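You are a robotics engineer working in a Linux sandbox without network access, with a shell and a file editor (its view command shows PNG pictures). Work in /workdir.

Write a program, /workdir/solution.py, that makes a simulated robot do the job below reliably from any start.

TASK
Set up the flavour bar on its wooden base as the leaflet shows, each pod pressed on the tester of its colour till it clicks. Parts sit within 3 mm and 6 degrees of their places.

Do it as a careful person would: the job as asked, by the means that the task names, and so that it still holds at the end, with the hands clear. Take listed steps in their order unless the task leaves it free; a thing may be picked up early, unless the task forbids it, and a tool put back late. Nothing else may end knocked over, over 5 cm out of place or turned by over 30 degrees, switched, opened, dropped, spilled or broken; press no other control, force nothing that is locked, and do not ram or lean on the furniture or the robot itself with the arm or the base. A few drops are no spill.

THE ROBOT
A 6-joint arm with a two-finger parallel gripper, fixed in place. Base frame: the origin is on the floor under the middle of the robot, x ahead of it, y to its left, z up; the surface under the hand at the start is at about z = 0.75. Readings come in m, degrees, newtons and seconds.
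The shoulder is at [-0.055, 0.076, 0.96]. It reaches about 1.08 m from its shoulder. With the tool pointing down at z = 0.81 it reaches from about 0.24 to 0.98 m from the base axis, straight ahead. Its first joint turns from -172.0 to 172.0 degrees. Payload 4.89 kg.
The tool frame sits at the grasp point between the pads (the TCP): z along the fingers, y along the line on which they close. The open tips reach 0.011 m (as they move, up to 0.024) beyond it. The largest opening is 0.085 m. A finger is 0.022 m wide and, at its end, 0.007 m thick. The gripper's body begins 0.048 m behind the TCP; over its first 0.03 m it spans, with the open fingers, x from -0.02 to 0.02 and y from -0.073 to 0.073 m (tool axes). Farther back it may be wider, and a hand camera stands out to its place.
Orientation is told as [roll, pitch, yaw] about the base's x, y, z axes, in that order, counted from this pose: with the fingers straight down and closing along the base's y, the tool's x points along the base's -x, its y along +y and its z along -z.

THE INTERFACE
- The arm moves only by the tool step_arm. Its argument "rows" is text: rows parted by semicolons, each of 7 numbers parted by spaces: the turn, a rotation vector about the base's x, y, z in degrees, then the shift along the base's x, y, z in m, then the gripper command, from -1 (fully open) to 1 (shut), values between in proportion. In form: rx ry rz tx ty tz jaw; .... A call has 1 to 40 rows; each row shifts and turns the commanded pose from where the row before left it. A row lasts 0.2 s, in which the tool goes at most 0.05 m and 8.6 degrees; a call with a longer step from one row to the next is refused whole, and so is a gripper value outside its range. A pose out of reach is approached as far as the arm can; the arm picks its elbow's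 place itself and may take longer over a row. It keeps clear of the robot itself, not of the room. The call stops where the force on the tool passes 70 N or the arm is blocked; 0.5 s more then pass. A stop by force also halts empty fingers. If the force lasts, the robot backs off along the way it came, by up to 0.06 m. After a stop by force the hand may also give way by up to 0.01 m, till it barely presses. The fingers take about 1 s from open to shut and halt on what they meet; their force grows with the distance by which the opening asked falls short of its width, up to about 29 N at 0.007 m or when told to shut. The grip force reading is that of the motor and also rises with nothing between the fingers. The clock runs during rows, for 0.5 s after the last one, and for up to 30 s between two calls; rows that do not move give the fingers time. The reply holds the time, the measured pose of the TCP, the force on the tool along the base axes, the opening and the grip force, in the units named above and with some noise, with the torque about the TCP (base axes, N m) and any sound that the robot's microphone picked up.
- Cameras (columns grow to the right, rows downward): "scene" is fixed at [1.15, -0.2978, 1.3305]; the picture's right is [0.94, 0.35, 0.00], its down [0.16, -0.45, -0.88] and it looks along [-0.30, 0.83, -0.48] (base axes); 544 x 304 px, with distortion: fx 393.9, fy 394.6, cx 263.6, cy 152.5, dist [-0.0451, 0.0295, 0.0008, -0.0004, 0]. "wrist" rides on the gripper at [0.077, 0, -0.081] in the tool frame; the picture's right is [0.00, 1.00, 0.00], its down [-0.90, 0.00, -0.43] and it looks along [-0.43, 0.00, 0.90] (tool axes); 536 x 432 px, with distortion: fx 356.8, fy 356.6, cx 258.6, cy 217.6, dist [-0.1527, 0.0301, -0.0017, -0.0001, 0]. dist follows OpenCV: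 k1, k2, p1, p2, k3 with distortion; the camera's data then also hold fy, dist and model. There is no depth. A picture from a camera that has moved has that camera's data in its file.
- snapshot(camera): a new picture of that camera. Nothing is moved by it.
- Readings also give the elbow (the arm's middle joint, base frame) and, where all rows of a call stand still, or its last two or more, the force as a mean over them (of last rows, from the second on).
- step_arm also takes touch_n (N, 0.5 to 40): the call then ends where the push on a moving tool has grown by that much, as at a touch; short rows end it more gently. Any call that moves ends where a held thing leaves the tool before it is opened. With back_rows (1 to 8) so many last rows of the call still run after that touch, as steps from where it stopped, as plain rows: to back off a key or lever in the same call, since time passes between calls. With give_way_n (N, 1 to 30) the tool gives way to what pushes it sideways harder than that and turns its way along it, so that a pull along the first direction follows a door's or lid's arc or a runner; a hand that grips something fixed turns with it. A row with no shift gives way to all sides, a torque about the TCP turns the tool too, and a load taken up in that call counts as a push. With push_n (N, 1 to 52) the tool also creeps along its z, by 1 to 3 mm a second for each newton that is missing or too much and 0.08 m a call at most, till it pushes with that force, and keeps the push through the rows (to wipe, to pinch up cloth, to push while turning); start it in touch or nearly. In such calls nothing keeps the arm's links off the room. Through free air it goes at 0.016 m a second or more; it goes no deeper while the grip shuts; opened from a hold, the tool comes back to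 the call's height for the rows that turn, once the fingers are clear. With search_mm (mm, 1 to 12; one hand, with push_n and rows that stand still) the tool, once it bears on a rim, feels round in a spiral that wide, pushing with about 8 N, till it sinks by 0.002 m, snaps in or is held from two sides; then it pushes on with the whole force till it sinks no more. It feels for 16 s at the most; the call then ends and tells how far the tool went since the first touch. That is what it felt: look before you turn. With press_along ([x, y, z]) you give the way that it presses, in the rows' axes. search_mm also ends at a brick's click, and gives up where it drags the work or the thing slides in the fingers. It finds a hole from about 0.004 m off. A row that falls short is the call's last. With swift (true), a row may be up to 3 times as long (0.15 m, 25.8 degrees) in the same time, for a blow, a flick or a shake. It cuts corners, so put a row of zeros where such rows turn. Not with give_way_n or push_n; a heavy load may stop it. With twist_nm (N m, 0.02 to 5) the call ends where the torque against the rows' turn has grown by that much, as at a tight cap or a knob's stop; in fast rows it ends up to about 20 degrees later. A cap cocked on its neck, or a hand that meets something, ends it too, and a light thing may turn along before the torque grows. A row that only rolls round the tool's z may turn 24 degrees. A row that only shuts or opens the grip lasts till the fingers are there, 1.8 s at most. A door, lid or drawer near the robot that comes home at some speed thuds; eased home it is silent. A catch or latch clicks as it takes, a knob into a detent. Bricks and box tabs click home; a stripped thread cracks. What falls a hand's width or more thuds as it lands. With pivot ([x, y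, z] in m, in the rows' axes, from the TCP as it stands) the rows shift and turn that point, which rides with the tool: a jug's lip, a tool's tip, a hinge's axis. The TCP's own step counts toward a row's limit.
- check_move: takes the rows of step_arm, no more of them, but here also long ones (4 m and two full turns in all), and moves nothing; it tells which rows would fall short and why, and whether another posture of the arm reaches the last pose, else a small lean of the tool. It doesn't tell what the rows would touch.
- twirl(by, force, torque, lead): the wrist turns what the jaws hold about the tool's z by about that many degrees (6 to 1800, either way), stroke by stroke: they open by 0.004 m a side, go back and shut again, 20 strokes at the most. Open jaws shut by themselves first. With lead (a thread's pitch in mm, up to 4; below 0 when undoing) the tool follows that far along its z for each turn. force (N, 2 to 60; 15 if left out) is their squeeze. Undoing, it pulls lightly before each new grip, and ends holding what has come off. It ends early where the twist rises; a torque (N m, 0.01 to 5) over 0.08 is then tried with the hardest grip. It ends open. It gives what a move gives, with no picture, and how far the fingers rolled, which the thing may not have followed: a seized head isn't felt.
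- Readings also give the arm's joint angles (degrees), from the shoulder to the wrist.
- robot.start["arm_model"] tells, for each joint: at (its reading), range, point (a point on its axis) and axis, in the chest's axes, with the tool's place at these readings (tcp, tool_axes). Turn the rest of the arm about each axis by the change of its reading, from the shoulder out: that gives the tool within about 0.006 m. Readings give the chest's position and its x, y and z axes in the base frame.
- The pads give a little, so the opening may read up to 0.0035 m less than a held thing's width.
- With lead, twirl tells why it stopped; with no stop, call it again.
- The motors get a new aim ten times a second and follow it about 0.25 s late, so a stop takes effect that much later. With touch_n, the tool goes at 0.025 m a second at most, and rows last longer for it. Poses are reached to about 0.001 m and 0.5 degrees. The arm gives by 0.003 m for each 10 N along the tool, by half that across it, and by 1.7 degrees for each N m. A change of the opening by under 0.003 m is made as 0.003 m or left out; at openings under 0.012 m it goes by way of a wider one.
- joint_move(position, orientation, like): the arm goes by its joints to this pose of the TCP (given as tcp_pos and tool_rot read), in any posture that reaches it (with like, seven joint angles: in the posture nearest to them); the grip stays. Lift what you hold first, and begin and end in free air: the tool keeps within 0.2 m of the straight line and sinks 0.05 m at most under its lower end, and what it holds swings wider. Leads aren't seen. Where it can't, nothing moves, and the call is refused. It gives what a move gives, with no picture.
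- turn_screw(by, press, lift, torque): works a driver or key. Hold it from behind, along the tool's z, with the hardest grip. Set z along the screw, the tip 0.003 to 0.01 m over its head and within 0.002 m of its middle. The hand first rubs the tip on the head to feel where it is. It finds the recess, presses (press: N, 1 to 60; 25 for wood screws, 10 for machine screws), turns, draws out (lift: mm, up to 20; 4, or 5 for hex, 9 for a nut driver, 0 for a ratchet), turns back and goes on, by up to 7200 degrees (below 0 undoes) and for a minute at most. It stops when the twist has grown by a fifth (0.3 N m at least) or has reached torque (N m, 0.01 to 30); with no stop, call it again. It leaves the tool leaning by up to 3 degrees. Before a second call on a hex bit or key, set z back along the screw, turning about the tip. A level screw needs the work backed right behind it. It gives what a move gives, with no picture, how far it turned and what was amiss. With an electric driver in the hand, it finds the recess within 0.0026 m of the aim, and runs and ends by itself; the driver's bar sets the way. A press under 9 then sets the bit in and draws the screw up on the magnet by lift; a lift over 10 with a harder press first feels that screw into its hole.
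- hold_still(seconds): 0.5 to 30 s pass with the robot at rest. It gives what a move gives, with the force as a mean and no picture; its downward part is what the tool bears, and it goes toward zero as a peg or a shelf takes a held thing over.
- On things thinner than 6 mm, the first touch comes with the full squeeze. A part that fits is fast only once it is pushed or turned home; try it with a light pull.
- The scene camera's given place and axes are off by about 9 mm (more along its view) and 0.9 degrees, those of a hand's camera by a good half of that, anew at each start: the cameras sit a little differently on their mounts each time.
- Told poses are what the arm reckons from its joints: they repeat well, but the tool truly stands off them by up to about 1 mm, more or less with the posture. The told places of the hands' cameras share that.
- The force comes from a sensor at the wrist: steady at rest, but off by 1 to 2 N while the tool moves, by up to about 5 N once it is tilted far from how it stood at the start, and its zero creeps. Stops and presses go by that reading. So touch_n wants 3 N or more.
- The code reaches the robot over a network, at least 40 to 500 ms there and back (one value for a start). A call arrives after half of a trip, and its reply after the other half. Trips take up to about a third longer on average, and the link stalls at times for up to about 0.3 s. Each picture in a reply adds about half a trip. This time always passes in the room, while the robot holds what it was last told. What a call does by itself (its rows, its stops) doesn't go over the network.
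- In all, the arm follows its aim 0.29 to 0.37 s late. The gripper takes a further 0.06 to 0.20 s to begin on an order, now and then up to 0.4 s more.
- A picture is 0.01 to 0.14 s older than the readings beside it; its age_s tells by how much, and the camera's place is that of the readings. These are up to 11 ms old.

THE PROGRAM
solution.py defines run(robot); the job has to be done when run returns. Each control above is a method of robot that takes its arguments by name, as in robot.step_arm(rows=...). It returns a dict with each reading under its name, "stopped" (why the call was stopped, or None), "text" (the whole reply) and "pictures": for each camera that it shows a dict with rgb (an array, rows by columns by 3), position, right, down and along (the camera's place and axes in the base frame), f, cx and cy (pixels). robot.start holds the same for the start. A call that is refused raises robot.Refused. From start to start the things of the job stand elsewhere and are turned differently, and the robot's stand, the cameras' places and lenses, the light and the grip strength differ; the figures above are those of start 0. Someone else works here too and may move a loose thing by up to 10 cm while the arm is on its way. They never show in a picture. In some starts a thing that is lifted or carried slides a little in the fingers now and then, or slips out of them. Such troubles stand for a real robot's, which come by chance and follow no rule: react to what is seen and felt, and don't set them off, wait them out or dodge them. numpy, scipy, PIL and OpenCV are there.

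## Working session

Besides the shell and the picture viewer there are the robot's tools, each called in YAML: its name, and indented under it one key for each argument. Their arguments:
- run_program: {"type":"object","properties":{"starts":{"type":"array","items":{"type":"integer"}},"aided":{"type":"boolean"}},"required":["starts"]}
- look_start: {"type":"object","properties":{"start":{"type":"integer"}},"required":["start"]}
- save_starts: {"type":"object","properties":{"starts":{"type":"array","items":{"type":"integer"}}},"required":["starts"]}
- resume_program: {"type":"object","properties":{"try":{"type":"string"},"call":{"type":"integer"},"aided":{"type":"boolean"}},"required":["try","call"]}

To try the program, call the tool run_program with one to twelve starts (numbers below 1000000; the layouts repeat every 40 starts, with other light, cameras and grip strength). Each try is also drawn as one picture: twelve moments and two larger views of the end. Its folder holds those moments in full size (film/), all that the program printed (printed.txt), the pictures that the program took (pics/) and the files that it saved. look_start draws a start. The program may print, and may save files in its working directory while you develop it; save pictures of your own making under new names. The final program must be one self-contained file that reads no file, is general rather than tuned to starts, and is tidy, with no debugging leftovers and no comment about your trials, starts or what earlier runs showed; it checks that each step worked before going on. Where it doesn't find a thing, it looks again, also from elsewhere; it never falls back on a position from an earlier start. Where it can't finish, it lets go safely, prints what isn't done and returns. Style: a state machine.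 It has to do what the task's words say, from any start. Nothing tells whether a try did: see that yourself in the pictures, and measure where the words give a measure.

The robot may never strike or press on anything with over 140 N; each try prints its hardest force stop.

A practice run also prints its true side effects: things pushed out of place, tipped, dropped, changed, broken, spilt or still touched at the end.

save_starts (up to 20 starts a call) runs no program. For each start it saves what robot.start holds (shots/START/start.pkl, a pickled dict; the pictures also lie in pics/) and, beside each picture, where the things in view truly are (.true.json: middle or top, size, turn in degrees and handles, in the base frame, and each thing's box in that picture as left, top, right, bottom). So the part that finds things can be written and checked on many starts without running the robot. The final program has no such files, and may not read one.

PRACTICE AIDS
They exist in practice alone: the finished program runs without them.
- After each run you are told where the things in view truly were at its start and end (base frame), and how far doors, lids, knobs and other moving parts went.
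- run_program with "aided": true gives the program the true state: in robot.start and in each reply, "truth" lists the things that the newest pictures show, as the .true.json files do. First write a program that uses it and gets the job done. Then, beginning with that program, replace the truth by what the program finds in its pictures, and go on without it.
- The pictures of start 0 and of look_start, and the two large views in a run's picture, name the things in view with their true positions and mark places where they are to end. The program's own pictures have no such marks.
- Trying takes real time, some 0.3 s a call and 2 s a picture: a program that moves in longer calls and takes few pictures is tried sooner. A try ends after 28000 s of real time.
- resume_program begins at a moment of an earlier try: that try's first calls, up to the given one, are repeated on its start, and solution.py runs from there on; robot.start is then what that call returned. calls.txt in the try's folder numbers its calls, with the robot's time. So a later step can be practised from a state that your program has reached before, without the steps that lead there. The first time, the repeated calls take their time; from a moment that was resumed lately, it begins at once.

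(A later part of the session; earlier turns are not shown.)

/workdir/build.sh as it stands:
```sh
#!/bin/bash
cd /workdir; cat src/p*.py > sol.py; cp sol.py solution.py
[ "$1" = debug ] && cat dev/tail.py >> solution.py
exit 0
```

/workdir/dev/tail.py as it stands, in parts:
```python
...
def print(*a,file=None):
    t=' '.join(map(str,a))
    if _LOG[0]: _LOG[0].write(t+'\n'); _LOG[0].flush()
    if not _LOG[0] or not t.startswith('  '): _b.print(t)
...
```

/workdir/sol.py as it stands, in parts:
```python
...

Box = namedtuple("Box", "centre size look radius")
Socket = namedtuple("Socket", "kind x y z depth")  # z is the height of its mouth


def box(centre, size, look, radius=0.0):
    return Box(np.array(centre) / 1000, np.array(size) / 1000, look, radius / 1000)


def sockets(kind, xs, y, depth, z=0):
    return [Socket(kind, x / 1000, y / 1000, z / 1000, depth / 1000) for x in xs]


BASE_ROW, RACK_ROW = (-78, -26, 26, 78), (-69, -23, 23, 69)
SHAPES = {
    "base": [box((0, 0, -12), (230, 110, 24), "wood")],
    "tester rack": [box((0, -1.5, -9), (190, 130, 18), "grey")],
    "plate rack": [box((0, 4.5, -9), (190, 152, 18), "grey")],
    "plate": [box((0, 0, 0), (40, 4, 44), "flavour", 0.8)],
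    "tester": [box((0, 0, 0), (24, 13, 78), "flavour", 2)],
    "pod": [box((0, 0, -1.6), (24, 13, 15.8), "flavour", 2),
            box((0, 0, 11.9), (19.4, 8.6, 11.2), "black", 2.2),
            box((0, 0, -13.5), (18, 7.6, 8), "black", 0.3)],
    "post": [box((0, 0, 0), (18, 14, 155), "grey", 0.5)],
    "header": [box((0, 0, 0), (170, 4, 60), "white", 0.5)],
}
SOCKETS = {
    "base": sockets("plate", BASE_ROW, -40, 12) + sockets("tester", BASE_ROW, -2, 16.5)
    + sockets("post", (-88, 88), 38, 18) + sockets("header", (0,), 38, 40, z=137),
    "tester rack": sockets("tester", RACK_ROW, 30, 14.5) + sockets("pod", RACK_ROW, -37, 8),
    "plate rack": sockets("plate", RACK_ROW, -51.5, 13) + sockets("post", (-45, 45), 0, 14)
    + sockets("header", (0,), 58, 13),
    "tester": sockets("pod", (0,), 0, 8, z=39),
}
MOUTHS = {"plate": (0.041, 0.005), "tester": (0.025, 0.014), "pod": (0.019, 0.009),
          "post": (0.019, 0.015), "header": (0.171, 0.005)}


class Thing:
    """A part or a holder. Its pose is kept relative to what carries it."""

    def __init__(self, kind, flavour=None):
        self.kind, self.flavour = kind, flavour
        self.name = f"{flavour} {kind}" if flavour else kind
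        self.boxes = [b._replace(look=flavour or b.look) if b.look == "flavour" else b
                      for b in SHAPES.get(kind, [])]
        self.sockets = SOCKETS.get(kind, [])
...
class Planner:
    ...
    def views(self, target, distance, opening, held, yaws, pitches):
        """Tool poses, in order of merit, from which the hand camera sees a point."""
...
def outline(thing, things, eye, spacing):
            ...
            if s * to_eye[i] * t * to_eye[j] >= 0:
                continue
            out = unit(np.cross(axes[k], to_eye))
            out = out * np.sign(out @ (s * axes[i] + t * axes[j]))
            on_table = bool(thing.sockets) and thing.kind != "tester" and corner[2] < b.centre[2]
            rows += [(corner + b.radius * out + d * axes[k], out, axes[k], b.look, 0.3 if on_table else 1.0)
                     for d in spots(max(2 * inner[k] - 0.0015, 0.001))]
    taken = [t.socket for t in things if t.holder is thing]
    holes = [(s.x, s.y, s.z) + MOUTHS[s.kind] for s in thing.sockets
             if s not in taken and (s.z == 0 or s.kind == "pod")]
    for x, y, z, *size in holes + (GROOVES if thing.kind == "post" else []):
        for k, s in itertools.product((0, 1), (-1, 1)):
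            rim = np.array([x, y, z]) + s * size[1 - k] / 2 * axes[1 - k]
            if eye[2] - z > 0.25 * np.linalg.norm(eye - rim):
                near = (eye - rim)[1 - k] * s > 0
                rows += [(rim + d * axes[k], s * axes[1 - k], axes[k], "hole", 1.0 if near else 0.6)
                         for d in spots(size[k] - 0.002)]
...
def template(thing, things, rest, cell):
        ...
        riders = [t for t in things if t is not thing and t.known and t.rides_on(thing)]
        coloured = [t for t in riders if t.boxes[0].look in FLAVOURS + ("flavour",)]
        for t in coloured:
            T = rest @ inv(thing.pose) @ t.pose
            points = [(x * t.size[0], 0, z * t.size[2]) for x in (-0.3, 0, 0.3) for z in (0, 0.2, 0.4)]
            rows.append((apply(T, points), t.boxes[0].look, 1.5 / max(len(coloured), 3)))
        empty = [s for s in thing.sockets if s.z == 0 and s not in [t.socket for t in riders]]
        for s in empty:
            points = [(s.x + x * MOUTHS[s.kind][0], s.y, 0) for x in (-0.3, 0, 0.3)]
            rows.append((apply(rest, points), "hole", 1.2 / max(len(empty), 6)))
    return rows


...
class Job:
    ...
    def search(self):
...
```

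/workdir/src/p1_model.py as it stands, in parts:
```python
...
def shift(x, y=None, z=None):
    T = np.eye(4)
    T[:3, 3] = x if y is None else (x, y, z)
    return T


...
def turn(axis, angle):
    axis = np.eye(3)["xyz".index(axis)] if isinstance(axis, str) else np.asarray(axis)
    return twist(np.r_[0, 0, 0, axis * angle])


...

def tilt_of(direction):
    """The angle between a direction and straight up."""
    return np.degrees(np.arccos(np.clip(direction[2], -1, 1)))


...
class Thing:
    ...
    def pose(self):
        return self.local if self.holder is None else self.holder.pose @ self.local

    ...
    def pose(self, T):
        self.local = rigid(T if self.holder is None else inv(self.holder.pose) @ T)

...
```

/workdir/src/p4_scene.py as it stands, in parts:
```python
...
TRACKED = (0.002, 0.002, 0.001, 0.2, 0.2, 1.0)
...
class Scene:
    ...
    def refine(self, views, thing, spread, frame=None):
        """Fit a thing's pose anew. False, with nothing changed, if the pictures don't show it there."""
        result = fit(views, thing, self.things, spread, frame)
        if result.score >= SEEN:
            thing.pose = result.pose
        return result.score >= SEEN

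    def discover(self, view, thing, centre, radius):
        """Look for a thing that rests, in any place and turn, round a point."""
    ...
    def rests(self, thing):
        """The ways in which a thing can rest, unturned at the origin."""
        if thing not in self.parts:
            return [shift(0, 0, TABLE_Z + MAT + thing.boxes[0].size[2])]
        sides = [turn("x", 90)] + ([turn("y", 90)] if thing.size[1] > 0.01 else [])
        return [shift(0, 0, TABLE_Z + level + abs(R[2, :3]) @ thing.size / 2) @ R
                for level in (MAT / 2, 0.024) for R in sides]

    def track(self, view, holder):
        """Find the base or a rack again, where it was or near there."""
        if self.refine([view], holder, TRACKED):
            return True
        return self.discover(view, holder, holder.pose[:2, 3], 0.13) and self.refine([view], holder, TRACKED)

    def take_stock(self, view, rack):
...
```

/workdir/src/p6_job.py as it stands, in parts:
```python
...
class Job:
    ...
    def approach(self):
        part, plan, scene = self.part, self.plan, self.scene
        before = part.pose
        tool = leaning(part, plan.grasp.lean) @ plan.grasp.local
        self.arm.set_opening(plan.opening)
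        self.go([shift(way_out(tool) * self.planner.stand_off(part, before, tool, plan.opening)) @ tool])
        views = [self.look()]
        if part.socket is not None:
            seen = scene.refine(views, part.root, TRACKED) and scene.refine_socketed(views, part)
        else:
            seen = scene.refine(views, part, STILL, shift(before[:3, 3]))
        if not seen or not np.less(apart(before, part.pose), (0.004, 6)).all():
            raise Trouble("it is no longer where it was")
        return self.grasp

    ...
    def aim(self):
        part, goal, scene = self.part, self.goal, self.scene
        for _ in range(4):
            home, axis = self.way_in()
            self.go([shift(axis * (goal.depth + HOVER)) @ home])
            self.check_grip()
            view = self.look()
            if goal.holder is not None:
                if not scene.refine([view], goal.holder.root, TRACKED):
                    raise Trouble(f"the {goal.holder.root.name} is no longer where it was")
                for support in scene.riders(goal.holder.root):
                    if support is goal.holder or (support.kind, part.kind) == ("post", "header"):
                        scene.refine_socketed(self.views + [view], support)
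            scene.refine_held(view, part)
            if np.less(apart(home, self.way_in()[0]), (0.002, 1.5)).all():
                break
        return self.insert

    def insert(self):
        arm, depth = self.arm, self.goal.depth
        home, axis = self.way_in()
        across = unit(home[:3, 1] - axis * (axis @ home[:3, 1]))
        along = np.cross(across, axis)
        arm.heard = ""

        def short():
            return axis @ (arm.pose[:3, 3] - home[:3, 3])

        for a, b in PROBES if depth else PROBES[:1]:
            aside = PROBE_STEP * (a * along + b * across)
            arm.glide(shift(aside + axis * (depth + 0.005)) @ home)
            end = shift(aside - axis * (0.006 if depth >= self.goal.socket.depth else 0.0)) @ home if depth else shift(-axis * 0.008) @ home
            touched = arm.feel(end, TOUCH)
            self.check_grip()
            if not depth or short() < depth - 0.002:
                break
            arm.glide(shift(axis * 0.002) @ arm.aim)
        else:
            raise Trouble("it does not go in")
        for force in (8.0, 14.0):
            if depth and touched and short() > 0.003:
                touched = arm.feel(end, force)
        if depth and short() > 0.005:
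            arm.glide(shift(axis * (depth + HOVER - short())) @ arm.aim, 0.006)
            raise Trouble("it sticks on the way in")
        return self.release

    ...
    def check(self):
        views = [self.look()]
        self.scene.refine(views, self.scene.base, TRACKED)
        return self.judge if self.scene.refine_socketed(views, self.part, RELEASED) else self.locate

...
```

```bash
cd /workdir; export OMP_NUM_THREADS=1; python3 - <<'E'
import re
def sub(path,a,b,n=1):
    s=open(path).read(); assert a in s,(path,a); open(path,'w').write(s.replace(a,b) if n==0 else s.replace(a,b,n))
p='src/p1_model.py'
s=open(p).read()
i=s.index('Box = namedtuple'); j=s.index('class Thing:')
s=s[:i]+'''Box = namedtuple("Box", "centre size look radius")
Socket = namedtuple("Socket", "kind x y z depth mouth")  # z is the height of its mouth


def box(centre, size, look, radius=0.0):
    return Box(np.array(centre) / 1000, np.array(size) / 1000, look, radius / 1000)


def sockets(kind, xs, y, depth, mouth, z=0):
    return [Socket(kind, x / 1000, y / 1000, z / 1000, depth / 1000, (mouth[0] / 1000, mouth[1] / 1000))
            for x in xs]


# The kit's sizes, in millimetres.
BASE_ROW, RACK_ROW = (-78, -26, 26, 78), (-69, -23, 23, 69)
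SHAPES = {
    "base": [box((0, 0, -12), (230, 110, 24), "wood")],
    "tester rack": [box((0, -1.9, -9), (189.5, 129.6, 18), "grey")],
    "plate rack": [box((0, 4.5, -9), (189.6, 152, 18), "grey")],
    "plate": [box((0, 0, 0), (39.8, 3.7, 44), "flavour", 0.3)],
    "tester": [box((0, 0, 0), (23.8, 12.9, 78), "flavour", 2.8)],
    "pod": [box((0, 0, -1.75), (23.8, 12.8, 16.5), "flavour", 1.6),
            box((0, 0, 12), (19.8, 8.9, 11), "black", 2.8),
            box((0, 0, -13.5), (18, 7.6, 8), "black", 0.3)],
    "post": [box((0, 0, 0), (17.9, 14, 155), "grey", 0.5)],
    "header": [box((0, 0, 0), (170, 3.8, 60), "white", 0.3)],
}
SOCKETS = {
    "base": sockets("plate", BASE_ROW, -40, 12, (41.2, 5))
    + sockets("tester", BASE_ROW, -2, 17, (25.2, 14.2))
    + sockets("post", (-88, 88), 38.2, 19, (19.2, 15.2))
    + sockets("header", (0,), 38.2, 40, (171, 5), z=136),
    "tester rack": sockets("tester", RACK_ROW, 30, 14, (25.8, 14.8))
    + sockets("pod", RACK_ROW, -37, 8, (19.6, 9.6)),
    "plate rack": sockets("plate", RACK_ROW, -51.5, 13, (41.7, 5.2))
    + sockets("post", (-45, 45), -0.3, 14, (19.9, 15.9))
    + sockets("header", (0,), 58.7, 13, (171.7, 5.2)),
    "tester": sockets("pod", (0,), 0, 8, (19, 9.3), z=39),
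}


'''+s[j:]
open(p,'w').write(s)
p='src/p3_vision.py'
sub(p,"(s.x, s.y, s.z) + MOUTHS[s.kind]","(s.x, s.y, s.z) + s.mouth")
sub(p,"x * MOUTHS[s.kind][0]","x * s.mouth[0]")
E
./build.sh; grep -n MOUTHS sol.py; cd dev;  python3 ba.py ../runs/010_start12 | tr '|' '\n' | awk '{v=$NF; sub(/\(.*/,"",v); if (v>0.2||v<-0.2) print}' | tr '\n' '|'; tail -30 ../runs/010_start12/printed.txt
```

```text
81 views|base +y -0.05(0.22) | header halfx 0.24(0.17) | header halfy -0.09(0.09) | header@base y 0.30(0.31) | header@plate rack y 0.23(0.35) | hole groove@post halfxN -0.13(0.19) | hole plate@plate rack halfxF -0.03(0.17) | hole plate@plate rack halfyF -0.07(0.08) | hole plate@plate rack y -0.02(0.31) | hole pod@tester halfxF -0.04(0.06) | hole pod@tester halfxN -0.08(0.06) | hole pod@tester halfyF 0.51(0.07) | hole pod@tester halfyN -0.14(0.06) | hole pod@tester rack halfxF -0.07(0.16) | hole pod@tester rack halfyN -0.00(0.08) | hole pod@tester rack y -0.04(0.34) | hole post@base halfxF -0.03(0.10) | hole post@plate rack halfyF -0.03(0.20) | hole post@plate rack y -0.04(0.33) | hole tester@base halfxN -0.01(0.06) | hole tester@base halfyF -0.11(0.22) | hole tester@base halfyN 0.20(0.22) | plate +z -0.11(0.12) | plate halfx -0.03(0.05) | plate halfy -0.10(0.02) | plate rack -y -0.08(0.32) | plate radius -0.18(0.14) | plate@plate rack y -0.05(0.32) | pod0 -z 0.28(0.25) | pod0 halfx -0.04(0.09) | pod0 halfy -0.05(0.06) | pod0 radius -0.10(0.28) | pod1 +z 0.47(0.14) | pod1 radius 0.56(0.29) | pod@tester rack y -0.02(0.35) | post halfx -0.03(0.07) | post@base y 0.35(0.25) | post@plate rack y -0.10(0.34) | tester halfx -0.03(0.03) | tester halfy -0.04(0.05) | tester rack +y 0.20(0.36) |The flavour bar is set up.
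calls 373 pics 103 cpu 77 clock 664.0
```

```bash
cd /workdir; export OMP_NUM_THREADS=1; cat > dev/ed.py <<'E'
def sub(path,a,b,n=1):
    path='/workdir/src/'+path if not path.startswith('/') else path
    s=open(path).read(); assert a in s,(path,a); assert n!=1 or s.count(a)==1,('many',a); open(path,'w').write(s.replace(a,b))
def between(path,a,b,new):
    path='/workdir/src/'+path if not path.startswith('/') else path
    s=open(path).read(); i=s.index(a); j=s.index(b,i+1) if b else len(s); open(path,'w').write(s[:i]+new+s[j:])
E
cd dev; python3 - <<'E'
from ed import *
sub('p1_model.py','''def tilt_of(direction):''','''def heading(direction):
    return np.degrees(np.arctan2(direction[1], direction[0]))


def tilt_of(direction):''')
sub('p4_scene.py','''    def track(self, view, holder):
        """Find the base or a rack again, where it was or near there."""
        if self.refine([view], holder, TRACKED):
            return True
        return self.discover(view, holder, holder.pose[:2, 3], 0.13) and self.refine([view], holder, TRACKED)
''','''    def confirm(self, view, holder):
        """Fit the base or a rack anew where it was. The racks stand level on the mat."""
        if holder in self.racks:
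            T = holder.pose
            holder.pose = shift(*T[:2, 3], 0) @ turn("z", heading(T[:, 0])) @ self.rests(holder)[0]
        return self.refine([view], holder, TRACKED)

    def track(self, view, holder):
        """Find the base or a rack again, where it was or near there."""
        return self.confirm(view, holder) or (
            self.discover(view, holder, holder.pose[:2, 3], 0.13) and self.confirm(view, holder))
''')
sub('p6_job.py','scene.refine(views, part.root, TRACKED) and','scene.confirm(views[0], part.root) and')
sub('p6_job.py','if not scene.refine([view], goal.holder.root, TRACKED):','if not scene.confirm(view, goal.holder.root):')
sub('p6_job.py','self.scene.refine(views, self.scene.base, TRACKED)','self.scene.confirm(views[0], self.scene.base)')
sub('p6_job.py','if not depth or short() < depth - 0.002:','if not depth or short() < depth - min(0.0035, 0.4 * depth):')
E
cd ..; ./build.sh debug; python3 -c "import solution"
```

```text
(no output)
```

run_program:
  starts: [32,25,39,8]

```text
start 32: the program did not end by itself; ended at 10740 s after 11240 calls; force stops 0; side effects: none; picture: runs/011_start32/film.png
truly, at the start (base frame, m): flavour bar base middle [0.652, 0.488, 0.764], turned -89.0 degrees; tobacco plate middle [0.857, 0.306, 0.78], turned -45.0 degrees; tobacco tester middle [0.534, 0.741, 0.796], turned -45.0 degrees; menthol plate middle [0.792, 0.371, 0.78], turned -45.0 degrees; menthol tester middle [0.599, 0.676, 0.796], turned -45.0 degrees; vanilla plate middle [0.889, 0.273, 0.78], turned -45.0 degrees; vanilla tester middle [0.502, 0.774, 0.796], turned -45.0 degrees; cherry plate middle [0.824, 0.338, 0.78], turned -45.0 degrees; cherry tester middle [0.567, 0.709, 0.796], turned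 -45.0 degrees; grooved post middle [0.845, 0.39, 0.834], turned -45.0 degrees; grooved post middle [0.909, 0.326, 0.834], turned -45.0 degrees; header board middle [0.918, 0.4, 0.788], turned -45.0 degrees; tobacco pod middle [0.466, 0.654, 0.756], turned -135.0 degrees; menthol pod middle [0.519, 0.661, 0.781], turned -45.0 degrees; vanilla pod middle [0.492, 0.622, 0.756], turned 74.0 degrees; cherry pod middle [0.515, 0.841, 0.759], turned -59.0 degrees
truly, at the end (base frame, m): flavour bar base middle [0.652, 0.488, 0.764], turned -89.0 degrees; tobacco plate middle [0.61, 0.564, 0.787], turned -89.0 degrees; tobacco tester middle [0.648, 0.565, 0.799], turned -88.0 degrees; menthol plate middle [0.611, 0.512, 0.786], turned -89.0 degrees; menthol tester middle [0.649, 0.513, 0.798], turned -89.0 degrees; vanilla plate middle [0.612, 0.461, 0.785], turned -89.0 degrees; vanilla tester middle [0.65, 0.462, 0.797], turned -89.0 degrees; cherry plate middle [0.613, 0.408, 0.784], turned -89.0 degrees; cherry tester middle [0.651, 0.409, 0.797], turned -89.0 degrees; grooved post middle [0.688, 0.575, 0.836], turned -89.0 degrees; grooved post middle [0.691, 0.399, 0.833], turned -89.0 degrees; header board middle [0.689, 0.486, 0.902], turned -89.0 degrees; tobacco pod middle [0.648, 0.564, 0.848], turned 92.0 degrees; menthol pod middle [0.649, 0.512, 0.847], turned -89.0 degrees; vanilla pod middle [0.65, 0.461, 0.846], turned 91.0 degrees; cherry pod middle [0.651, 0.409, 0.845], turned 92.0 degrees
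tobacco pod: the fingers met something
tobacco pod: the fingers met something
vanilla pod: it is not where it was seen
vanilla pod: the fingers met something
tobacco pod: it is not where it was seen
vanilla pod: the fingers met something
vanilla pod: the fingers met something
tobacco tester: it is not where it was seen
tobacco tester: it is not where it was seen
tobacco tester: it is not where it was seen
tobacco tester: it is not where it was seen
tobacco tester: it is not where it was seen

start 25: the program ran to its end; ended at 1072 s after 586 calls; force stops 0; side effects: none; picture: runs/011_start25/film.png
truly, at the start (base frame, m): flavour bar base middle [0.781, 0.483, 0.765], turned -161.0 degrees; tobacco plate middle [0.928, 0.235, 0.78], turned -45.0 degrees; tobacco tester middle [0.605, 0.671, 0.796], turned -45.0 degrees; menthol plate middle [0.863, 0.3, 0.78], turned -45.0 degrees; menthol tester middle [0.67, 0.606, 0.796], turned -45.0 degrees; vanilla plate middle [0.96, 0.203, 0.78], turned -45.0 degrees; vanilla tester middle [0.572, 0.703, 0.796], turned -45.0 degrees; cherry plate middle [0.895, 0.268, 0.78], turned -45.0 degrees; cherry tester middle [0.638, 0.638, 0.796], turned -45.0 degrees; grooved post middle [0.916, 0.319, 0.834], turned -45.0 degrees; grooved post middle [0.979, 0.256, 0.834], turned -45.0 degrees; header board middle [0.989, 0.329, 0.788], turned -45.0 degrees; tobacco pod middle [0.628, 0.508, 0.759], turned 115.0 degrees; menthol pod middle [0.59, 0.591, 0.781], turned -45.0 degrees; vanilla pod middle [0.558, 0.623, 0.781], turned -45.0 degrees; cherry pod middle [0.527, 0.579, 0.756], turned 168.0 degrees
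truly, at the end (base frame, m): flavour bar base middle [0.781, 0.483, 0.765], turned -161.0 degrees; tobacco plate middle [0.894, 0.197, 0.786], turned -52.0 degrees; tobacco tester middle [0.854, 0.511, 0.799], turned -161.0 degrees; menthol plate middle [0.792, 0.529, 0.787], turned 19.0 degrees; menthol tester middle [0.805, 0.494, 0.799], turned -161.0 degrees; vanilla plate middle [0.922, 0.164, 0.779], turned -52.0 degrees; vanilla tester middle [0.756, 0.477, 0.799], turned -161.0 degrees; cherry plate middle [0.694, 0.496, 0.787], turned -161.0 degrees; cherry tester middle [0.707, 0.46, 0.799], turned -161.0 degrees; grooved post middle [0.71, 0.419, 0.835], turned 19.0 degrees; grooved post middle [0.877, 0.476, 0.835], turned 19.0 degrees; header board middle [0.964, 0.286, 0.788], turned -52.0 degrees; tobacco pod middle [0.571, 0.464, 0.756], turned 113.0 degrees; menthol pod middle [0.805, 0.494, 0.848], turned 19.0 degrees; vanilla pod middle [0.756, 0.477, 0.848], turned 19.0 degrees; cherry pod middle [0.707, 0.46, 0.848], turned -161.0 degrees
tobacco plate: it sticks on the way in
tobacco plate: it sticks on the way in
tobacco plate: it sticks on the way in
tobacco plate: it does not go in
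tobacco plate: it sticks on the way in
tobacco plate: it sticks on the way in
tobacco plate: it was set down
vanilla plate: there is no way to take it
vanilla plate: there is no way to take it
vanilla plate: there is no way to take it
vanilla plate: there is no way to take it
vanilla plate: there is no way to take it
vanilla plate: there is no way to take it
vanilla plate: there is no way to take it
menthol tester: it does not go in
tobacco pod: it is not where it was seen
cherry pod: it is no longer where it was
cherry pod: it is not where it was seen
header: it is no longer where it was
header: it is no longer where it was
header: it is no longer where it was
header: it is no longer where it was
header: it is no longer where it was
header: it is no longer where it was
header: it is no longer where it was
Not done: tobacco plate, vanilla plate, tobacco pod, header
calls 587 pics 144 cpu 103 clock 1071.6

start 39: the program ran to its end; ended at 713 s after 392 calls; force stops 0; side effects: none; picture: runs/011_start39/film.png
truly, at the start (base frame, m): flavour bar base middle [0.731, 0.551, 0.765], turned -49.0 degrees; tobacco plate middle [0.857, 0.305, 0.78], turned -45.0 degrees; tobacco tester middle [0.535, 0.741, 0.796], turned -45.0 degrees; menthol plate middle [0.792, 0.371, 0.78], turned -45.0 degrees; menthol tester middle [0.6, 0.676, 0.796], turned -45.0 degrees; vanilla plate middle [0.89, 0.273, 0.78], turned -45.0 degrees; vanilla tester middle [0.502, 0.774, 0.796], turned -45.0 degrees; cherry plate middle [0.824, 0.338, 0.78], turned -45.0 degrees; cherry tester middle [0.567, 0.709, 0.796], turned -45.0 degrees; grooved post middle [0.845, 0.39, 0.834], turned -45.0 degrees; grooved post middle [0.909, 0.326, 0.834], turned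 -45.0 degrees; header board middle [0.919, 0.4, 0.788], turned -45.0 degrees; tobacco pod middle [0.556, 0.56, 0.756], turned -126.0 degrees; menthol pod middle [0.52, 0.661, 0.781], turned -45.0 degrees; vanilla pod middle [0.46, 0.653, 0.756], turned -134.0 degrees; cherry pod middle [0.557, 0.8, 0.759], turned 140.0 degrees
truly, at the end (base frame, m): flavour bar base middle [0.731, 0.551, 0.765], turned -49.0 degrees; tobacco plate middle [0.649, 0.584, 0.787], turned -49.0 degrees; tobacco tester middle [0.678, 0.608, 0.799], turned -49.0 degrees; menthol plate middle [0.684, 0.544, 0.787], turned -49.0 degrees; menthol tester middle [0.713, 0.569, 0.799], turned -49.0 degrees; vanilla plate middle [0.718, 0.505, 0.787], turned -49.0 degrees; vanilla tester middle [0.747, 0.53, 0.799], turned -49.0 degrees; cherry plate middle [0.751, 0.465, 0.787], turned -49.0 degrees; cherry tester middle [0.781, 0.491, 0.799], turned -49.0 degrees; grooved post middle [0.818, 0.509, 0.835], turned -49.0 degrees; grooved post middle [0.702, 0.642, 0.835], turned -49.0 degrees; header board middle [0.761, 0.575, 0.903], turned -49.0 degrees; tobacco pod middle [0.678, 0.608, 0.848], turned 131.0 degrees; menthol pod middle [0.713, 0.569, 0.848], turned -49.0 degrees; vanilla pod middle [0.747, 0.53, 0.848], turned 131.0 degrees; cherry pod middle [0.781, 0.491, 0.848], turned 131.0 degrees
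tobacco pod: it is not where it was seen
vanilla pod: the fingers met something
vanilla pod: the fingers met something
The flavour bar is set up.
calls 393 pics 114 cpu 141 clock 713.4

start 8: the program ran to its end; ended at 1035 s after 456 calls; force stops 0; side effects: none; picture: runs/011_start8/film.png
truly, at the start (base frame, m): flavour bar base middle [0.718, 0.558, 0.765], turned -36.0 degrees; tobacco plate middle [0.857, 0.309, 0.78], turned -50.0 degrees; tobacco tester middle [0.534, 0.741, 0.796], turned -45.0 degrees; menthol plate middle [0.799, 0.38, 0.78], turned -50.0 degrees; menthol tester middle [0.599, 0.676, 0.796], turned -45.0 degrees; vanilla plate middle [0.887, 0.274, 0.78], turned -50.0 degrees; vanilla tester middle [0.502, 0.774, 0.796], turned -45.0 degrees; cherry plate middle [0.828, 0.345, 0.78], turned -50.0 degrees; cherry tester middle [0.567, 0.709, 0.796], turned -45.0 degrees; grooved post middle [0.853, 0.394, 0.834], turned -50.0 degrees; grooved post middle [0.911, 0.325, 0.834], turned -50.0 degrees; header board middle [0.927, 0.397, 0.788], turned -50.0 degrees; tobacco pod middle [0.552, 0.629, 0.781], turned -45.0 degrees; menthol pod middle [0.519, 0.661, 0.781], turned -45.0 degrees; vanilla pod middle [0.49, 0.627, 0.756], turned -148.0 degrees; cherry pod middle [0.549, 0.804, 0.759], turned -157.0 degrees
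truly, at the end (base frame, m): flavour bar base middle [0.718, 0.558, 0.765], turned -36.0 degrees; tobacco plate middle [0.631, 0.571, 0.787], turned -36.0 degrees; tobacco tester middle [0.653, 0.602, 0.799], turned -36.0 degrees; menthol plate middle [0.673, 0.541, 0.787], turned -36.0 degrees; menthol tester middle [0.696, 0.572, 0.799], turned -36.0 degrees; vanilla plate middle [0.715, 0.511, 0.787], turned -36.0 degrees; vanilla tester middle [0.737, 0.541, 0.799], turned -36.0 degrees; cherry plate middle [0.758, 0.48, 0.787], turned -36.0 degrees; cherry tester middle [0.78, 0.511, 0.799], turned -36.0 degrees; grooved post middle [0.812, 0.538, 0.835], turned -36.0 degrees; grooved post middle [0.906, 0.355, 0.807], turned -43.0 degrees; header board middle [0.928, 0.397, 0.788], turned -51.0 degrees; tobacco pod middle [0.653, 0.602, 0.848], turned -36.0 degrees; menthol pod middle [0.696, 0.572, 0.848], turned -36.0 degrees; vanilla pod middle [0.407, 0.665, 0.756], turned -153.0 degrees; cherry pod middle [0.78, 0.511, 0.848], turned 144.0 degrees
vanilla pod: the fingers met something
vanilla pod: the fingers met something
cherry pod: the fingers met something
vanilla pod: the fingers met something
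vanilla pod: the fingers met something
cherry pod: the fingers met something
cherry pod: the fingers met something
vanilla pod: it is no longer where it was
cherry pod: the fingers met something
vanilla pod: it is not where it was seen
post: stopped in row 5: the held thing left the tool; the commanded pose is now the measured one
post: it is not where it was seen
post: it is not where it was seen
post: it is not where it was seen
post: it is not where it was seen
post: there is no room to take it
post: there is no room to take it
Not done: vanilla pod, post, header
calls 457 pics 140 cpu 229 clock 1034.5
```

```bash
cd /workdir
ls -la runs/011_start32 | head; grep -n "^  \[" runs/011_start32/trace.txt | tail -20 | cut -c1-120; tail -12 runs/011_start32/trace.txt | cut -c1-140; du -sh runs/*; df -h /workdir | tail -1
```

```text
total 2760
drwxr-xr-x  4 agent agent    4096 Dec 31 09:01 .
drwxr-xr-x 19 agent agent    4096 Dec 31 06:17 ..
-rw-r--r--  1 agent agent  258799 Jan  1  1970 calls.txt
drwxr-xr-x  2 agent agent    4096 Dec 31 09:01 film
-rw-r--r--  1 agent agent 1379999 Jan  1  1970 film.png
drwxr-xr-x  2 agent agent  405504 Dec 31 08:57 pics
-rw-r--r--  1 agent agent     497 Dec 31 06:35 printed.txt
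-rw-r--r--  1 agent agent   80969 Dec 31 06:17 solution.py
-rw-r--r--  1 agent agent  669847 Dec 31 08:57 trace.txt
14071:  [11201] SEARCH post
14073:  [11203] LOCATE post
14076:  [11205] SEARCH post
14078:  [11207] LOCATE post
14081:  [11209] SEARCH post
14083:  [11211] LOCATE post
14086:  [11213] SEARCH post
14088:  [11215] LOCATE post
14091:  [11217] SEARCH post
14093:  [11219] LOCATE post
14096:  [11221] SEARCH post
14098:  [11223] LOCATE post
14101:  [11225] SEARCH post
14103:  [11227] LOCATE post
14106:  [11229] SEARCH post
14108:  [11231] LOCATE post
14111:  [11233] SEARCH post
14113:  [11235] LOCATE post
14116:  [11237] SEARCH post
14118:  [11239] LOCATE post
       fit post           0.67 n41 [ 0.1 -0.  -2.8  0.3  0.7  0.1]
  [11231] LOCATE post
       fit base           0.76 n625 [ 0.   0.3 -0.3  0.   0.  -0. ]
       fit post           0.00 n1 [-0.  0.  0. -0.  0.  0.]
  [11233] SEARCH post
       fit post           0.75 n41 [-0.  -0.2 -3.1  0.3  0.8  0. ]
  [11235] LOCATE post
       fit base           0.75 n625 [-0.2 -0.3  0.1 -0.   0.  -0. ]
       fit post           0.00 n1 [-0. -0.  0. -0.  0.  0.]
  [11237] SEARCH post
       fit post           0.64 n41 [ 0.1 -0.  -2.8  0.3  0.7  0. ]
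  [11239] LOCATE post
644K	runs/002_start1
16M	runs/004_start0
35M	runs/005_start0
25M	runs/006_start0
6.8M	runs/007_start11
16M	runs/008_start10
16M	runs/008_start12
16M	runs/008_start21
15M	runs/008_start25
16M	runs/008_start27
16M	runs/008_start8
25M	runs/009_start12
111M	runs/010_start12
156M	runs/011_start25
2.0G	runs/011_start32
120M	runs/011_start39
148M	runs/011_start8
/dev/vda        252G  4.1G   78G   5% /
```

```bash
cd /workdir; sed -n 1,135p runs/011_start25/trace.txt | cut -c1-130
```

```text
  [1] SURVEY 
       discover base True [786.3 490.  777.7]
       discover tester rack True [605.4 640.6 772.3]
       discover plate rack True [951.3 294.1 771.3]
  [3] CALIBRATE 
       fit base           0.93 n230 [ 0.8 -0.1 -1.3 -0.1  0.2  0. ]
       fit base           0.96 n230 [ 4.2  9.4  0.4  1.3 -0.7  0.1]
       fit base           0.97 n210 [-2.6 -6.1  2.2 -0.9  0.6  0.1]
       fit base           0.93 n220 [ 3.5 -3.4 -2.1 -0.7 -0.6 -0.3]
       fit base           0.90 n230 [ 4.3  0.7  0.4  0.  -1.   0.1]
       mount [-2.3  1.1 -2.   1.1 -0.1 -0.7] base [781.2 483.  777. ]
  [13] TAKE_STOCK 
       fit tester rack    0.89 n376 [ 1.9 -8.9  0.4 -0.  -0.   0.6]
       stock [('tobacco tester', -23), ('menthol tester', 69), ('vanilla tester', -69), ('cherry tester', 23), ('menthol pod', 23)
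       fit plate rack     0.83 n394 [ 2.3 -6.8  0.4 -0.   0.1  0.4]
       stock [('tobacco plate', 23), ('menthol plate', -69), ('vanilla plate', 69), ('cherry plate', -23), ('post', 45), ('post', 
  [17] LOCATE tobacco plate
       fit plate rack     0.82 n394 [-0.2 -0.4  0.3 -0.   0.   0. ]
       fit tobacco plate  0.81 n40 [ 0.2  0.   0.1 -0.3  0.1  0.2]
  [19] CHOOSE_GRASP tobacco plate
       plan cost 3.6 w4 open16 tilt 10/10 lean 0.0 at [-8.4  0.  26.2] goal base flip
  [19] APPROACH tobacco plate
       fit plate rack     0.67 n236 [-0.3 -0.3  0.2  0.1 -0.   0. ]
       fit tobacco plate  0.80 n47 [ 0.  -0.2  0.1  0.4  0.   0.2]
  [22] GRASP tobacco plate
       feel 5.0 False left 0.8  F [0.5, 0.9, 1.1]
       grip 4.0
  [26] CARRY tobacco plate
       fit base           0.94 n119 [-0.4  0.9 -0.1 -0.   0.   0.1]
       fit tobacco plate  0.51 n24 [-0.1 -0.4  0.   0.2 -0.  -0.1]
       fit tobacco plate  0.46 n14 [-2.2 -0.2  0.2  0.2 -3.3 -0.1]
  [28] AIM tobacco plate
       fit base           0.94 n102 [-0.3 -0.4  0.3 -0.   0.  -0. ]
       fit tobacco plate  0.81 n24 [ 0.   0.1 -0.  -0.1  0.   0. ]
       fit tobacco plate  0.76 n26 [ 0.6  0.1 -0.1 -0.1  1.1  0. ]
  [30] INSERT tobacco plate
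       feel 4.0 True left 22.2 short 16.2 of 12.0 F [0.0, 0.0, 0.9]
       feel 4.0 True left 12.4 short 6.4 of 12.0 F [0.1, -0.2, 0.7]
       feel 8.0 True left 12.4 short 6.4 of 12.0 F [-0.1, 0.0, 0.7]
       feel 14.0 True left 12.3 short 6.3 of 12.0 F [-0.8, -0.5, 3.6]
tobacco plate: it sticks on the way in
  [38] RECOVER tobacco plate
  [39] CARRY tobacco plate
       fit base           0.91 n118 [ 0.3  0.1 -0.1 -0.   0.   0. ]
       fit tobacco plate  0.84 n24 [-0.  -0.1  0.   0.   0.  -0. ]
       fit tobacco plate  0.77 n27 [ 0.  -0.1 -0.1  0.1  0.9 -0. ]
  [41] AIM tobacco plate
       fit base           0.92 n106 [-0.1  0.2  0.  -0.  -0.  -0. ]
       fit tobacco plate  0.90 n24 [-0.  -0.1  0.  -0.  -0.  -0. ]
       fit tobacco plate  0.88 n20 [-0.8 -0.   0.1 -0.  -0.8 -0. ]
  [43] INSERT tobacco plate
       feel 4.0 True left 22.5 short 16.5 of 12.0 F [0.1, -0.5, 0.6]
       feel 4.0 True left 22.3 short 16.3 of 12.0 F [0.4, -0.2, 0.3]
       feel 4.0 True left 22.5 short 16.5 of 12.0 F [-0.2, -0.3, 0.4]
       feel 4.0 True left 22.3 short 16.3 of 12.0 F [0.7, -0.4, 0.8]
       feel 4.0 True left 22.2 short 16.2 of 12.0 F [-0.2, 0.9, 0.7]
       feel 4.0 True left 13.1 short 7.1 of 12.0 F [-0.8, -0.6, 0.6]
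       feel 8.0 True left 12.4 short 6.4 of 12.0 F [0.0, -0.3, 0.5]
       feel 14.0 True left 12.5 short 6.5 of 12.0 F [-3.3, -1.4, 3.3]
tobacco plate: it sticks on the way in
  [63] RECOVER tobacco plate
  [64] CARRY tobacco plate
       fit base           0.90 n118 [-0.1 -0.3  0.1 -0.   0.  -0. ]
       fit tobacco plate  0.82 n24 [ 0.   0.3 -0.  -0.1  0.   0.1]
       fit tobacco plate  0.82 n35 [ 3.5  0.1 -0.7 -0.   2.9  0. ]
  [66] AIM tobacco plate
       fit base           0.93 n102 [-0.   0.2  0.2 -0.  -0.  -0. ]
       fit tobacco plate  0.79 n24 [-0.  -0.1  0.  -0.  -0.  -0. ]
       fit tobacco plate  0.79 n27 [-1.   0.   0.  -0.  -1.1  0. ]
  [68] INSERT tobacco plate
       feel 4.0 True left 22.1 short 16.1 of 12.0 F [0.6, -0.2, -0.2]
       feel 4.0 True left 12.2 short 6.2 of 12.0 F [0.4, -0.1, 0.8]
       feel 8.0 True left 12.2 short 6.2 of 12.0 F [0.2, 0.1, 0.9]
       feel 14.0 True left 12.0 short 6.0 of 12.0 F [-0.8, -0.4, 3.3]
tobacco plate: it sticks on the way in
  [76] RECOVER tobacco plate
  [77] CARRY tobacco plate
       fit plate rack     0.73 n232 [-0.2 -0.9  0.5  0.   0.1 -0. ]
       fit tobacco plate  0.31 n24 [-0.  -0.2  0.   0.1 -0.  -0. ]
       fit tobacco plate  0.03 n14 [-0.1 -0.   0.   0.  -0.1 -0. ]
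  [79] AIM tobacco plate
       fit plate rack     0.87 n145 [-0.  -0.2  0.4  0.1 -0.   0.1]
       fit tobacco plate  0.33 n20 [-0.  -0.1  0.   0.1 -0.  -0. ]
       fit tobacco plate  0.43 n19 [-0.6 -0.1  0.   0.1 -0.8 -0. ]
  [81] INSERT tobacco plate
       feel 4.0 True left 22.8 short 16.8 of 13.0 F [0.5, 0.6, 1.1]
       feel 4.0 True left 21.1 short 15.1 of 13.0 F [0.4, 0.6, 0.3]
       feel 4.0 True left 23.0 short 17.0 of 13.0 F [1.0, 1.0, 0.7]
       feel 4.0 True left 24.1 short 18.1 of 13.0 F [0.2, -0.2, 0.5]
       feel 4.0 True left 23.5 short 17.4 of 13.0 F [2.1, 1.2, -0.1]
       feel 4.0 True left 24.3 short 18.3 of 13.0 F [0.8, 1.0, 0.4]
       feel 4.0 True left 22.9 short 16.9 of 13.0 F [0.9, 0.6, 0.9]
       feel 4.0 True left 24.7 short 18.7 of 13.0 F [0.3, 0.8, 1.2]
       feel 4.0 True left 24.9 short 18.9 of 13.0 F [1.1, 0.0, 1.8]
       feel 4.0 True left 21.3 short 15.2 of 13.0 F [0.7, 0.6, -0.1]
       feel 4.0 True left 22.7 short 16.6 of 13.0 F [1.1, 0.4, 0.2]
tobacco plate: it does not go in
  [114] RECOVER tobacco plate
  [115] CARRY tobacco plate
       fit plate rack     0.76 n235 [-0.1 -1.4  0.3  0.   0.1 -0.3]
       fit tobacco plate  0.79 n24 [-0.  -0.3  0.   0.2 -0.  -0.1]
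       fit tobacco plate  0.86 n16 [-1.9 -0.3  0.1  0.2 -2.7 -0.1]
  [117] AIM tobacco plate
       fit plate rack     0.83 n146 [ 0.1 -0.1  0.4  0.  -0.   0. ]
       fit tobacco plate  0.47 n19 [-0.  -0.2 -0.   0.1 -0.  -0. ]
       fit tobacco plate  0.52 n16 [-0.9 -0.1 -0.1  0.1 -1.  -0. ]
  [119] INSERT tobacco plate
       feel 4.0 True left 22.5 short 16.5 of 13.0 F [0.3, 0.5, 0.7]
       feel 4.0 True left 11.9 short 5.9 of 13.0 F [0.1, 0.8, 0.9]
       feel 8.0 True left 11.8 short 5.8 of 13.0 F [0.3, 0.8, 0.6]
       feel 14.0 True left 11.8 short 5.8 of 13.0 F [1.2, 0.2, 2.1]
tobacco plate: it sticks on the way in
  [127] RECOVER tobacco plate
  [128] CARRY tobacco plate
       fit plate rack     0.75 n233 [-0.3  0.1  0.4  0.1 -0.  -0.1]
       fit tobacco plate  0.95 n24 [-0.  -0.1  0.   0.1 -0.  -0. ]
       fit tobacco plate  0.93 n21 [-0.8 -0.1 -0.   0.1 -1.5 -0. ]
  [130] AIM tobacco plate
       fit plate rack     0.81 n147 [-0.1 -0.1  0.4  0.1 -0.1  0.1]
       fit tobacco plate  0.81 n19 [ 0. -0. -0.  0.  0.  0.]
       fit tobacco plate  0.82 n20 [ 0.1 -0.  -0.   0.  -0.   0. ]
  [132] INSERT tobacco plate
       feel 4.0 True left 22.8 short 16.8 of 13.0 F [0.6, 0.7, 1.0]
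       feel 4.0 True left 11.9 short 5.9 of 13.0 F [0.4, 0.5, 0.5]
       feel 8.0 True left 11.9 short 5.9 of 13.0 F [0.9, 0.4, 0.8]
       feel 14.0 True left 11.7 short 5.7 of 13.0 F [0.0, 0.7, 3.4]
tobacco plate: it sticks on the way in
  [140] RECOVER tobacco plate
  [141] SET_DOWN tobacco plate
       feel 4.0 True left 30.4 short 62.1 of 13.0 F [0.3, 0.5, -4.9]
tobacco plate: it was set down
  [143] RECOVER tobacco plate
  [144] LOCATE menthol plate
       fit plate rack     0.28 n295 [ 0.4 -2.2 -0.5  0.  -0.   1.4]
       discover plate rack True [951.7 277.1 770.1]
```

```bash
cd /workdir; cd runs/011_start32; ls pics | wc -l; ls pics | sort -n | awk -F_ '$1+0>700' | sed 's/^/pics\//' | xargs rm -f; head -1100 trace.txt > t && mv t trace.txt; ls pics | tail -3; cd ../..; cat > dev/sumr.py <<'E'
"""sumr.py RUNDIR..: one line for each carry of a part"""
import sys,re
for d in sys.argv[1:]:
    print('==',d); cur='';st='';part=''
    for l in open(d+'/trace.txt'):
        m=re.match(r'  \[(\d+)\] (\w+) ?(.*)',l)
        if m:
            st,part=m[2],m[3]
            if st=='CHOOSE_GRASP':
                if cur: print(cur)
                cur='[%s] %s'%(m[1],''.join(w[:2] for w in part.split()) if ' ' in part else part)
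            elif st in('DRAG','PRESS','SEARCH','SET_DOWN','REVIEW'): cur+=' '+st
            continue
        if 'plan cost' in l: cur+=' '+re.search(r'w\d+',l)[0]+' t'+re.search(r'tilt (\S+)',l)[1]+('>rack' if 'goal tester rack' in l else '>table' if 'goal None' in l else '')
        elif st=='INSERT' and 'short' in l:
            m=re.search(r'feel (\S+) .*short (\S+) of (\S+)',l); cur+=' %s%s'%({'4.0':''}.get(m[1],'+'),m[2])
        elif st=='CHECK' and 'fit '+part in l:
            m=re.search(r' (\d\.\d\d) n\d+ \[(.*)\]',l); cur+=' chk%s z%s'%(m[1][1:],m[2].split()[2])
        elif '!!' in l: cur+=' !'+re.sub(r'heard=|stopped=|None','',l.split('] ',1)[1]).strip()[:30]
        elif not l.startswith('  '): cur+=' <'+l.strip().split(': ',1)[-1][:28]+'>'
        if len(cur)>400: print(cur); cur='...'
    print(cur)
E
python3 dev/sumr.py runs/011_start32 runs/011_start25 runs/011_start39 runs/011_start8 | cut -c1-260 | grep -v '^\.\.\. SEARCH'
```

```text
11038
698_wrist.png
700_wrist.json
700_wrist.png
== runs/011_start32
[19] topl w4 t10/9 0.6 chk.92 z-1.
[37] mepl w4 t10/9 0.7 chk.51 z-0.5
[55] vapl w4 t10/11 -0.4 chk.00 z-1.
[73] chpl w4 t0/1 1.3 chk.80 z1.
[91] tote w24 t0/1 1.0 chk.62 z0.3
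[109] mete w24 t0/1 0.8 chk.75 z0.2
[127] vate w24 t0/1 0.4 chk.81 z-0.1
[145] chte w24 t0/1 0.1 chk.81 z1.2
[163] mepo w24 t0/1 1.5 chk.70 z0.9 PRESS !snap chk.61 z0.1 SEARCH SEARCH SEARCH SEARCH SEARCH SEARCH SEARCH SEARCH SEARCH SEARCH SEARCH
[232] topo w35 t4/0>rack <the fingers met something>
[242] topo w35 t20/20>rack <the fingers met something> SEARCH <it is not where it was seen> SEARCH
[261] vapo w35 t1/0>rack <the fingers met something> SEARCH
[285] chpo w24 t20/20>table 2.3
[304] chpo w24 t42/46 1.7 chk.87 z1.5 PRESS !snap chk.55 z2. PRESS chk.56 z1.2
[340] topo DRAG SEARCH <it is not where it was seen>
[357] vapo w35 t1/0>rack <the fingers met something>
[367] vapo w35 t12/10>rack <the fingers met something> SEARCH
[379] topo w24 t45/45 7.5 7.5 2.0 chk.72 z1.3 PRESS !snap chk.73 z-2.5
[412] vapo DRAG SEARCH
[424] vapo w24 t1/0>table -1.7
[443] vapo w24 t48/45 2.0 chk.85 z1.4 PRESS !snap chk.46 z-0.7
[468] post w18 t0/1 0.1 chk.86 z0.1
[486] post w18 t10/10 0.1 chk.83 z-0.5
[504] header w4 t15/14 -0.4 chk.86 z-1.8 REVIEW REVIEW SEARCH <it is not where it was seen> SEARCH SEARCH SEARCH SEARCH SEARCH SEARCH SEARCH SEARCH SEARCH SEARCH SEARCH SEARCH SEARCH SEARCH <it is not where it was seen> SEARCH SEARCH SEARCH SEARCH <it is not w
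== runs/011_start25
[19] topl w4 t10/10 16.2 6.4 +6.4 +6.3 <it sticks on the way in> 16.5 16.3 16.5 16.3 16.2 7.1 +6.4 +6.5 <it sticks on the way in> 16.1 6.2 +6.2 +6.0 <it sticks on the way in> 16.8 15.1 17.0 18.1 17.4 18.3 16.9 18.7 18.9 15.2 16.6 <it does not go in> 16.5 5.9 +
[146] mepl w4 t10/10 -1.0 chk.93 z-0.1
[164] vapl <there is no way to take it>
[167] vapl <there is no way to take it>
[170] chpl w4 t10/10 -1.1 chk.00 z0.
[188] vapl <there is no way to take it>
[191] vapl <there is no way to take it>
[194] vapl <there is no way to take it>
[197] vapl <there is no way to take it>
[200] vapl <there is no way to take it>
[203] tote w13 t10/10 0.5 chk.62 z0.
[221] mete w24 t0/0 16.1 17.5 17.7 17.1 17.3 17.3 17.6 17.4 17.3 17.4 17.1 <it does not go in> 0.4 chk.75 z0.5
[277] vate w24 t0/0 15.4 17.6 17.5 0.6 chk.87 z-0.2
[304] chte w24 t0/1 -0.3 chk.82 z-0.9
[322] mepo w24 t0/0 2.1 chk.88 z1.5 PRESS !snap chk.82 z0.3
[347] vapo w24 t0/1 -0.2 chk.85 z1. PRESS !snap chk.71 z0.2 SEARCH
[376] topo DRAG SEARCH
[388] topo DRAG SEARCH
[400] topo DRAG SEARCH
[412] topo DRAG SEARCH
[424] topo DRAG SEARCH
[436] topo DRAG SEARCH
[448] topo DRAG SEARCH <it is not where it was seen> SEARCH
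[467] chpo w24 t11/10>rack <it is no longer where it was> <it is not where it was seen> SEARCH
[482] chpo w24 t44/45 2.0 chk.86 z1.3 PRESS !snap chk.81 z0.3
[507] post w14 t30/30 1.1 chk.79 z-0.3
[525] post w18 t0/1 -2.1 chk.92 z-2.4
[543] header w4 t26/25 <it is no longer where it was>
[549] header w4 t21/20 <it is no longer where it was>
[555] header w4 t21/20 <it is no longer where it was>
[561] header w4 t21/20 <it is no longer where it was>
[567] header w4 t26/25 <it is no longer where it was>
[573] header w4 t21/20 <it is no longer where it was>
[579] header w4 t21/20 <it is no longer where it was> REVIEW <tobacco plate, vanilla plate> <calls 587 pics 144 cpu 103 c>
== runs/011_start39
[19] topl w4 t10/10 -0.6 chk.52 z-0.5
[37] mepl w4 t10/10 -1.4 chk.92 z-0.4
[55] vapl w4 t10/10 -0.7 chk.00 z-0.4
[73] chpl w4 t0/0 -0.6 chk.87 z0.5
[91] tote w24 t0/0 0.8 chk.65 z0.4
[109] mete w24 t0/0 -0.2 chk.89 z0.8
[127] vate w24 t0/0 0.4 chk.94 z0.1
[145] chte w24 t0/0 -0.0 chk.90 z0.4
[163] mepo w24 t0/0 2.2 chk.80 z2. PRESS !snap chk.73 z0.9 SEARCH <it is not where it was seen> SEARCH
[198] topo w24 t42/45 1.7 chk.79 z1.5 PRESS !snap chk.90 z-1. SEARCH
[227] vapo w35 t3/0>rack <the fingers met something>
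[237] vapo w35 t3/0>rack <the fingers met something> SEARCH
[249] chpo w24 t10/10>rack 0.6
[268] chpo w24 t54/35 1.4 chk.83 z1.7 PRESS !snap chk.73 z-0.4
[295] vapo DRAG SEARCH
[307] vapo w24 t43/45 1.8 chk.81 z1. PRESS !snap chk.49 z-0.7
[332] post w18 t10/10 0.6 chk.75 z0.7
[350] post w18 t10/10 0.1 chk.73 z1.3
[368] header w4 t50/50 14.6 -0.9 chk.99 z-1.2 REVIEW <The flavour bar is set up.> <calls 393 pics 114 cpu 141 c>
== runs/011_start8
[19] topl w4 t10/10 -2.5 chk.62 z-0.2
[37] mepl w4 t10/10 -2.0 chk.94 z-0.3
[55] vapl w4 t10/10 -1.9 chk.00 z-0.6
[73] chpl w4 t10/10 -0.4 chk.99 z0.1
[91] tote w24 t0/0 0.5 chk.63 z0.2
[109] mete w24 t0/0 0.6 chk.90 z-0.
[127] vate w24 t0/0 -0.3 chk.96 z0.5
[145] chte w24 t0/0 -0.4 chk.86 z-0.5
[163] topo w24 t0/0 0.9 chk.71 z0.9 PRESS !snap chk.50 z-1.1
[188] mepo w24 t0/0 0.8 chk.77 z1. PRESS !snap chk.61 z0.9 SEARCH
[217] vapo w35 t2/0>rack <the fingers met something>
[227] vapo w35 t21/20>rack <the fingers met something> SEARCH
[239] chpo DRAG SEARCH
[251] chpo w35 t20/20>table <the fingers met something>
[261] vapo w35 t10/10>rack <the fingers met something>
[271] vapo w35 t35/35>rack <the fingers met something>
[281] chpo w35 t20/20>table <the fingers met something>
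[291] chpo w35 t21/20>table <the fingers met something>
[301] vapo DRAG SEARCH
[313] vapo w24 t44/45 <it is no longer where it was>
[321] chpo w35 t20/20>table <the fingers met something>
[331] chpo w24 t35/35>rack 4.2 <it is not where it was seen>
[355] chpo w24 t44/45 1.5 chk.86 z1.8 PRESS !snap chk.68 z0.7
[380] post w18 t10/10 !stopped in row 5: the held thi <stopped in row 5: the held t>
[391] post w18 t10/10 -0.3 chk.66 z-0.5 SEARCH SEARCH <it is not where it was seen> SEARCH <it is not where it was seen> SEARCH <it is not where it was seen> SEARCH <it is not where it was seen> SEARCH
[447] post DRAG <there is no room to take it>
[452] post DRAG <there is no room to take it> REVIEW <vanilla pod, post, header> <calls 457 pics 140 cpu 229 c>
```

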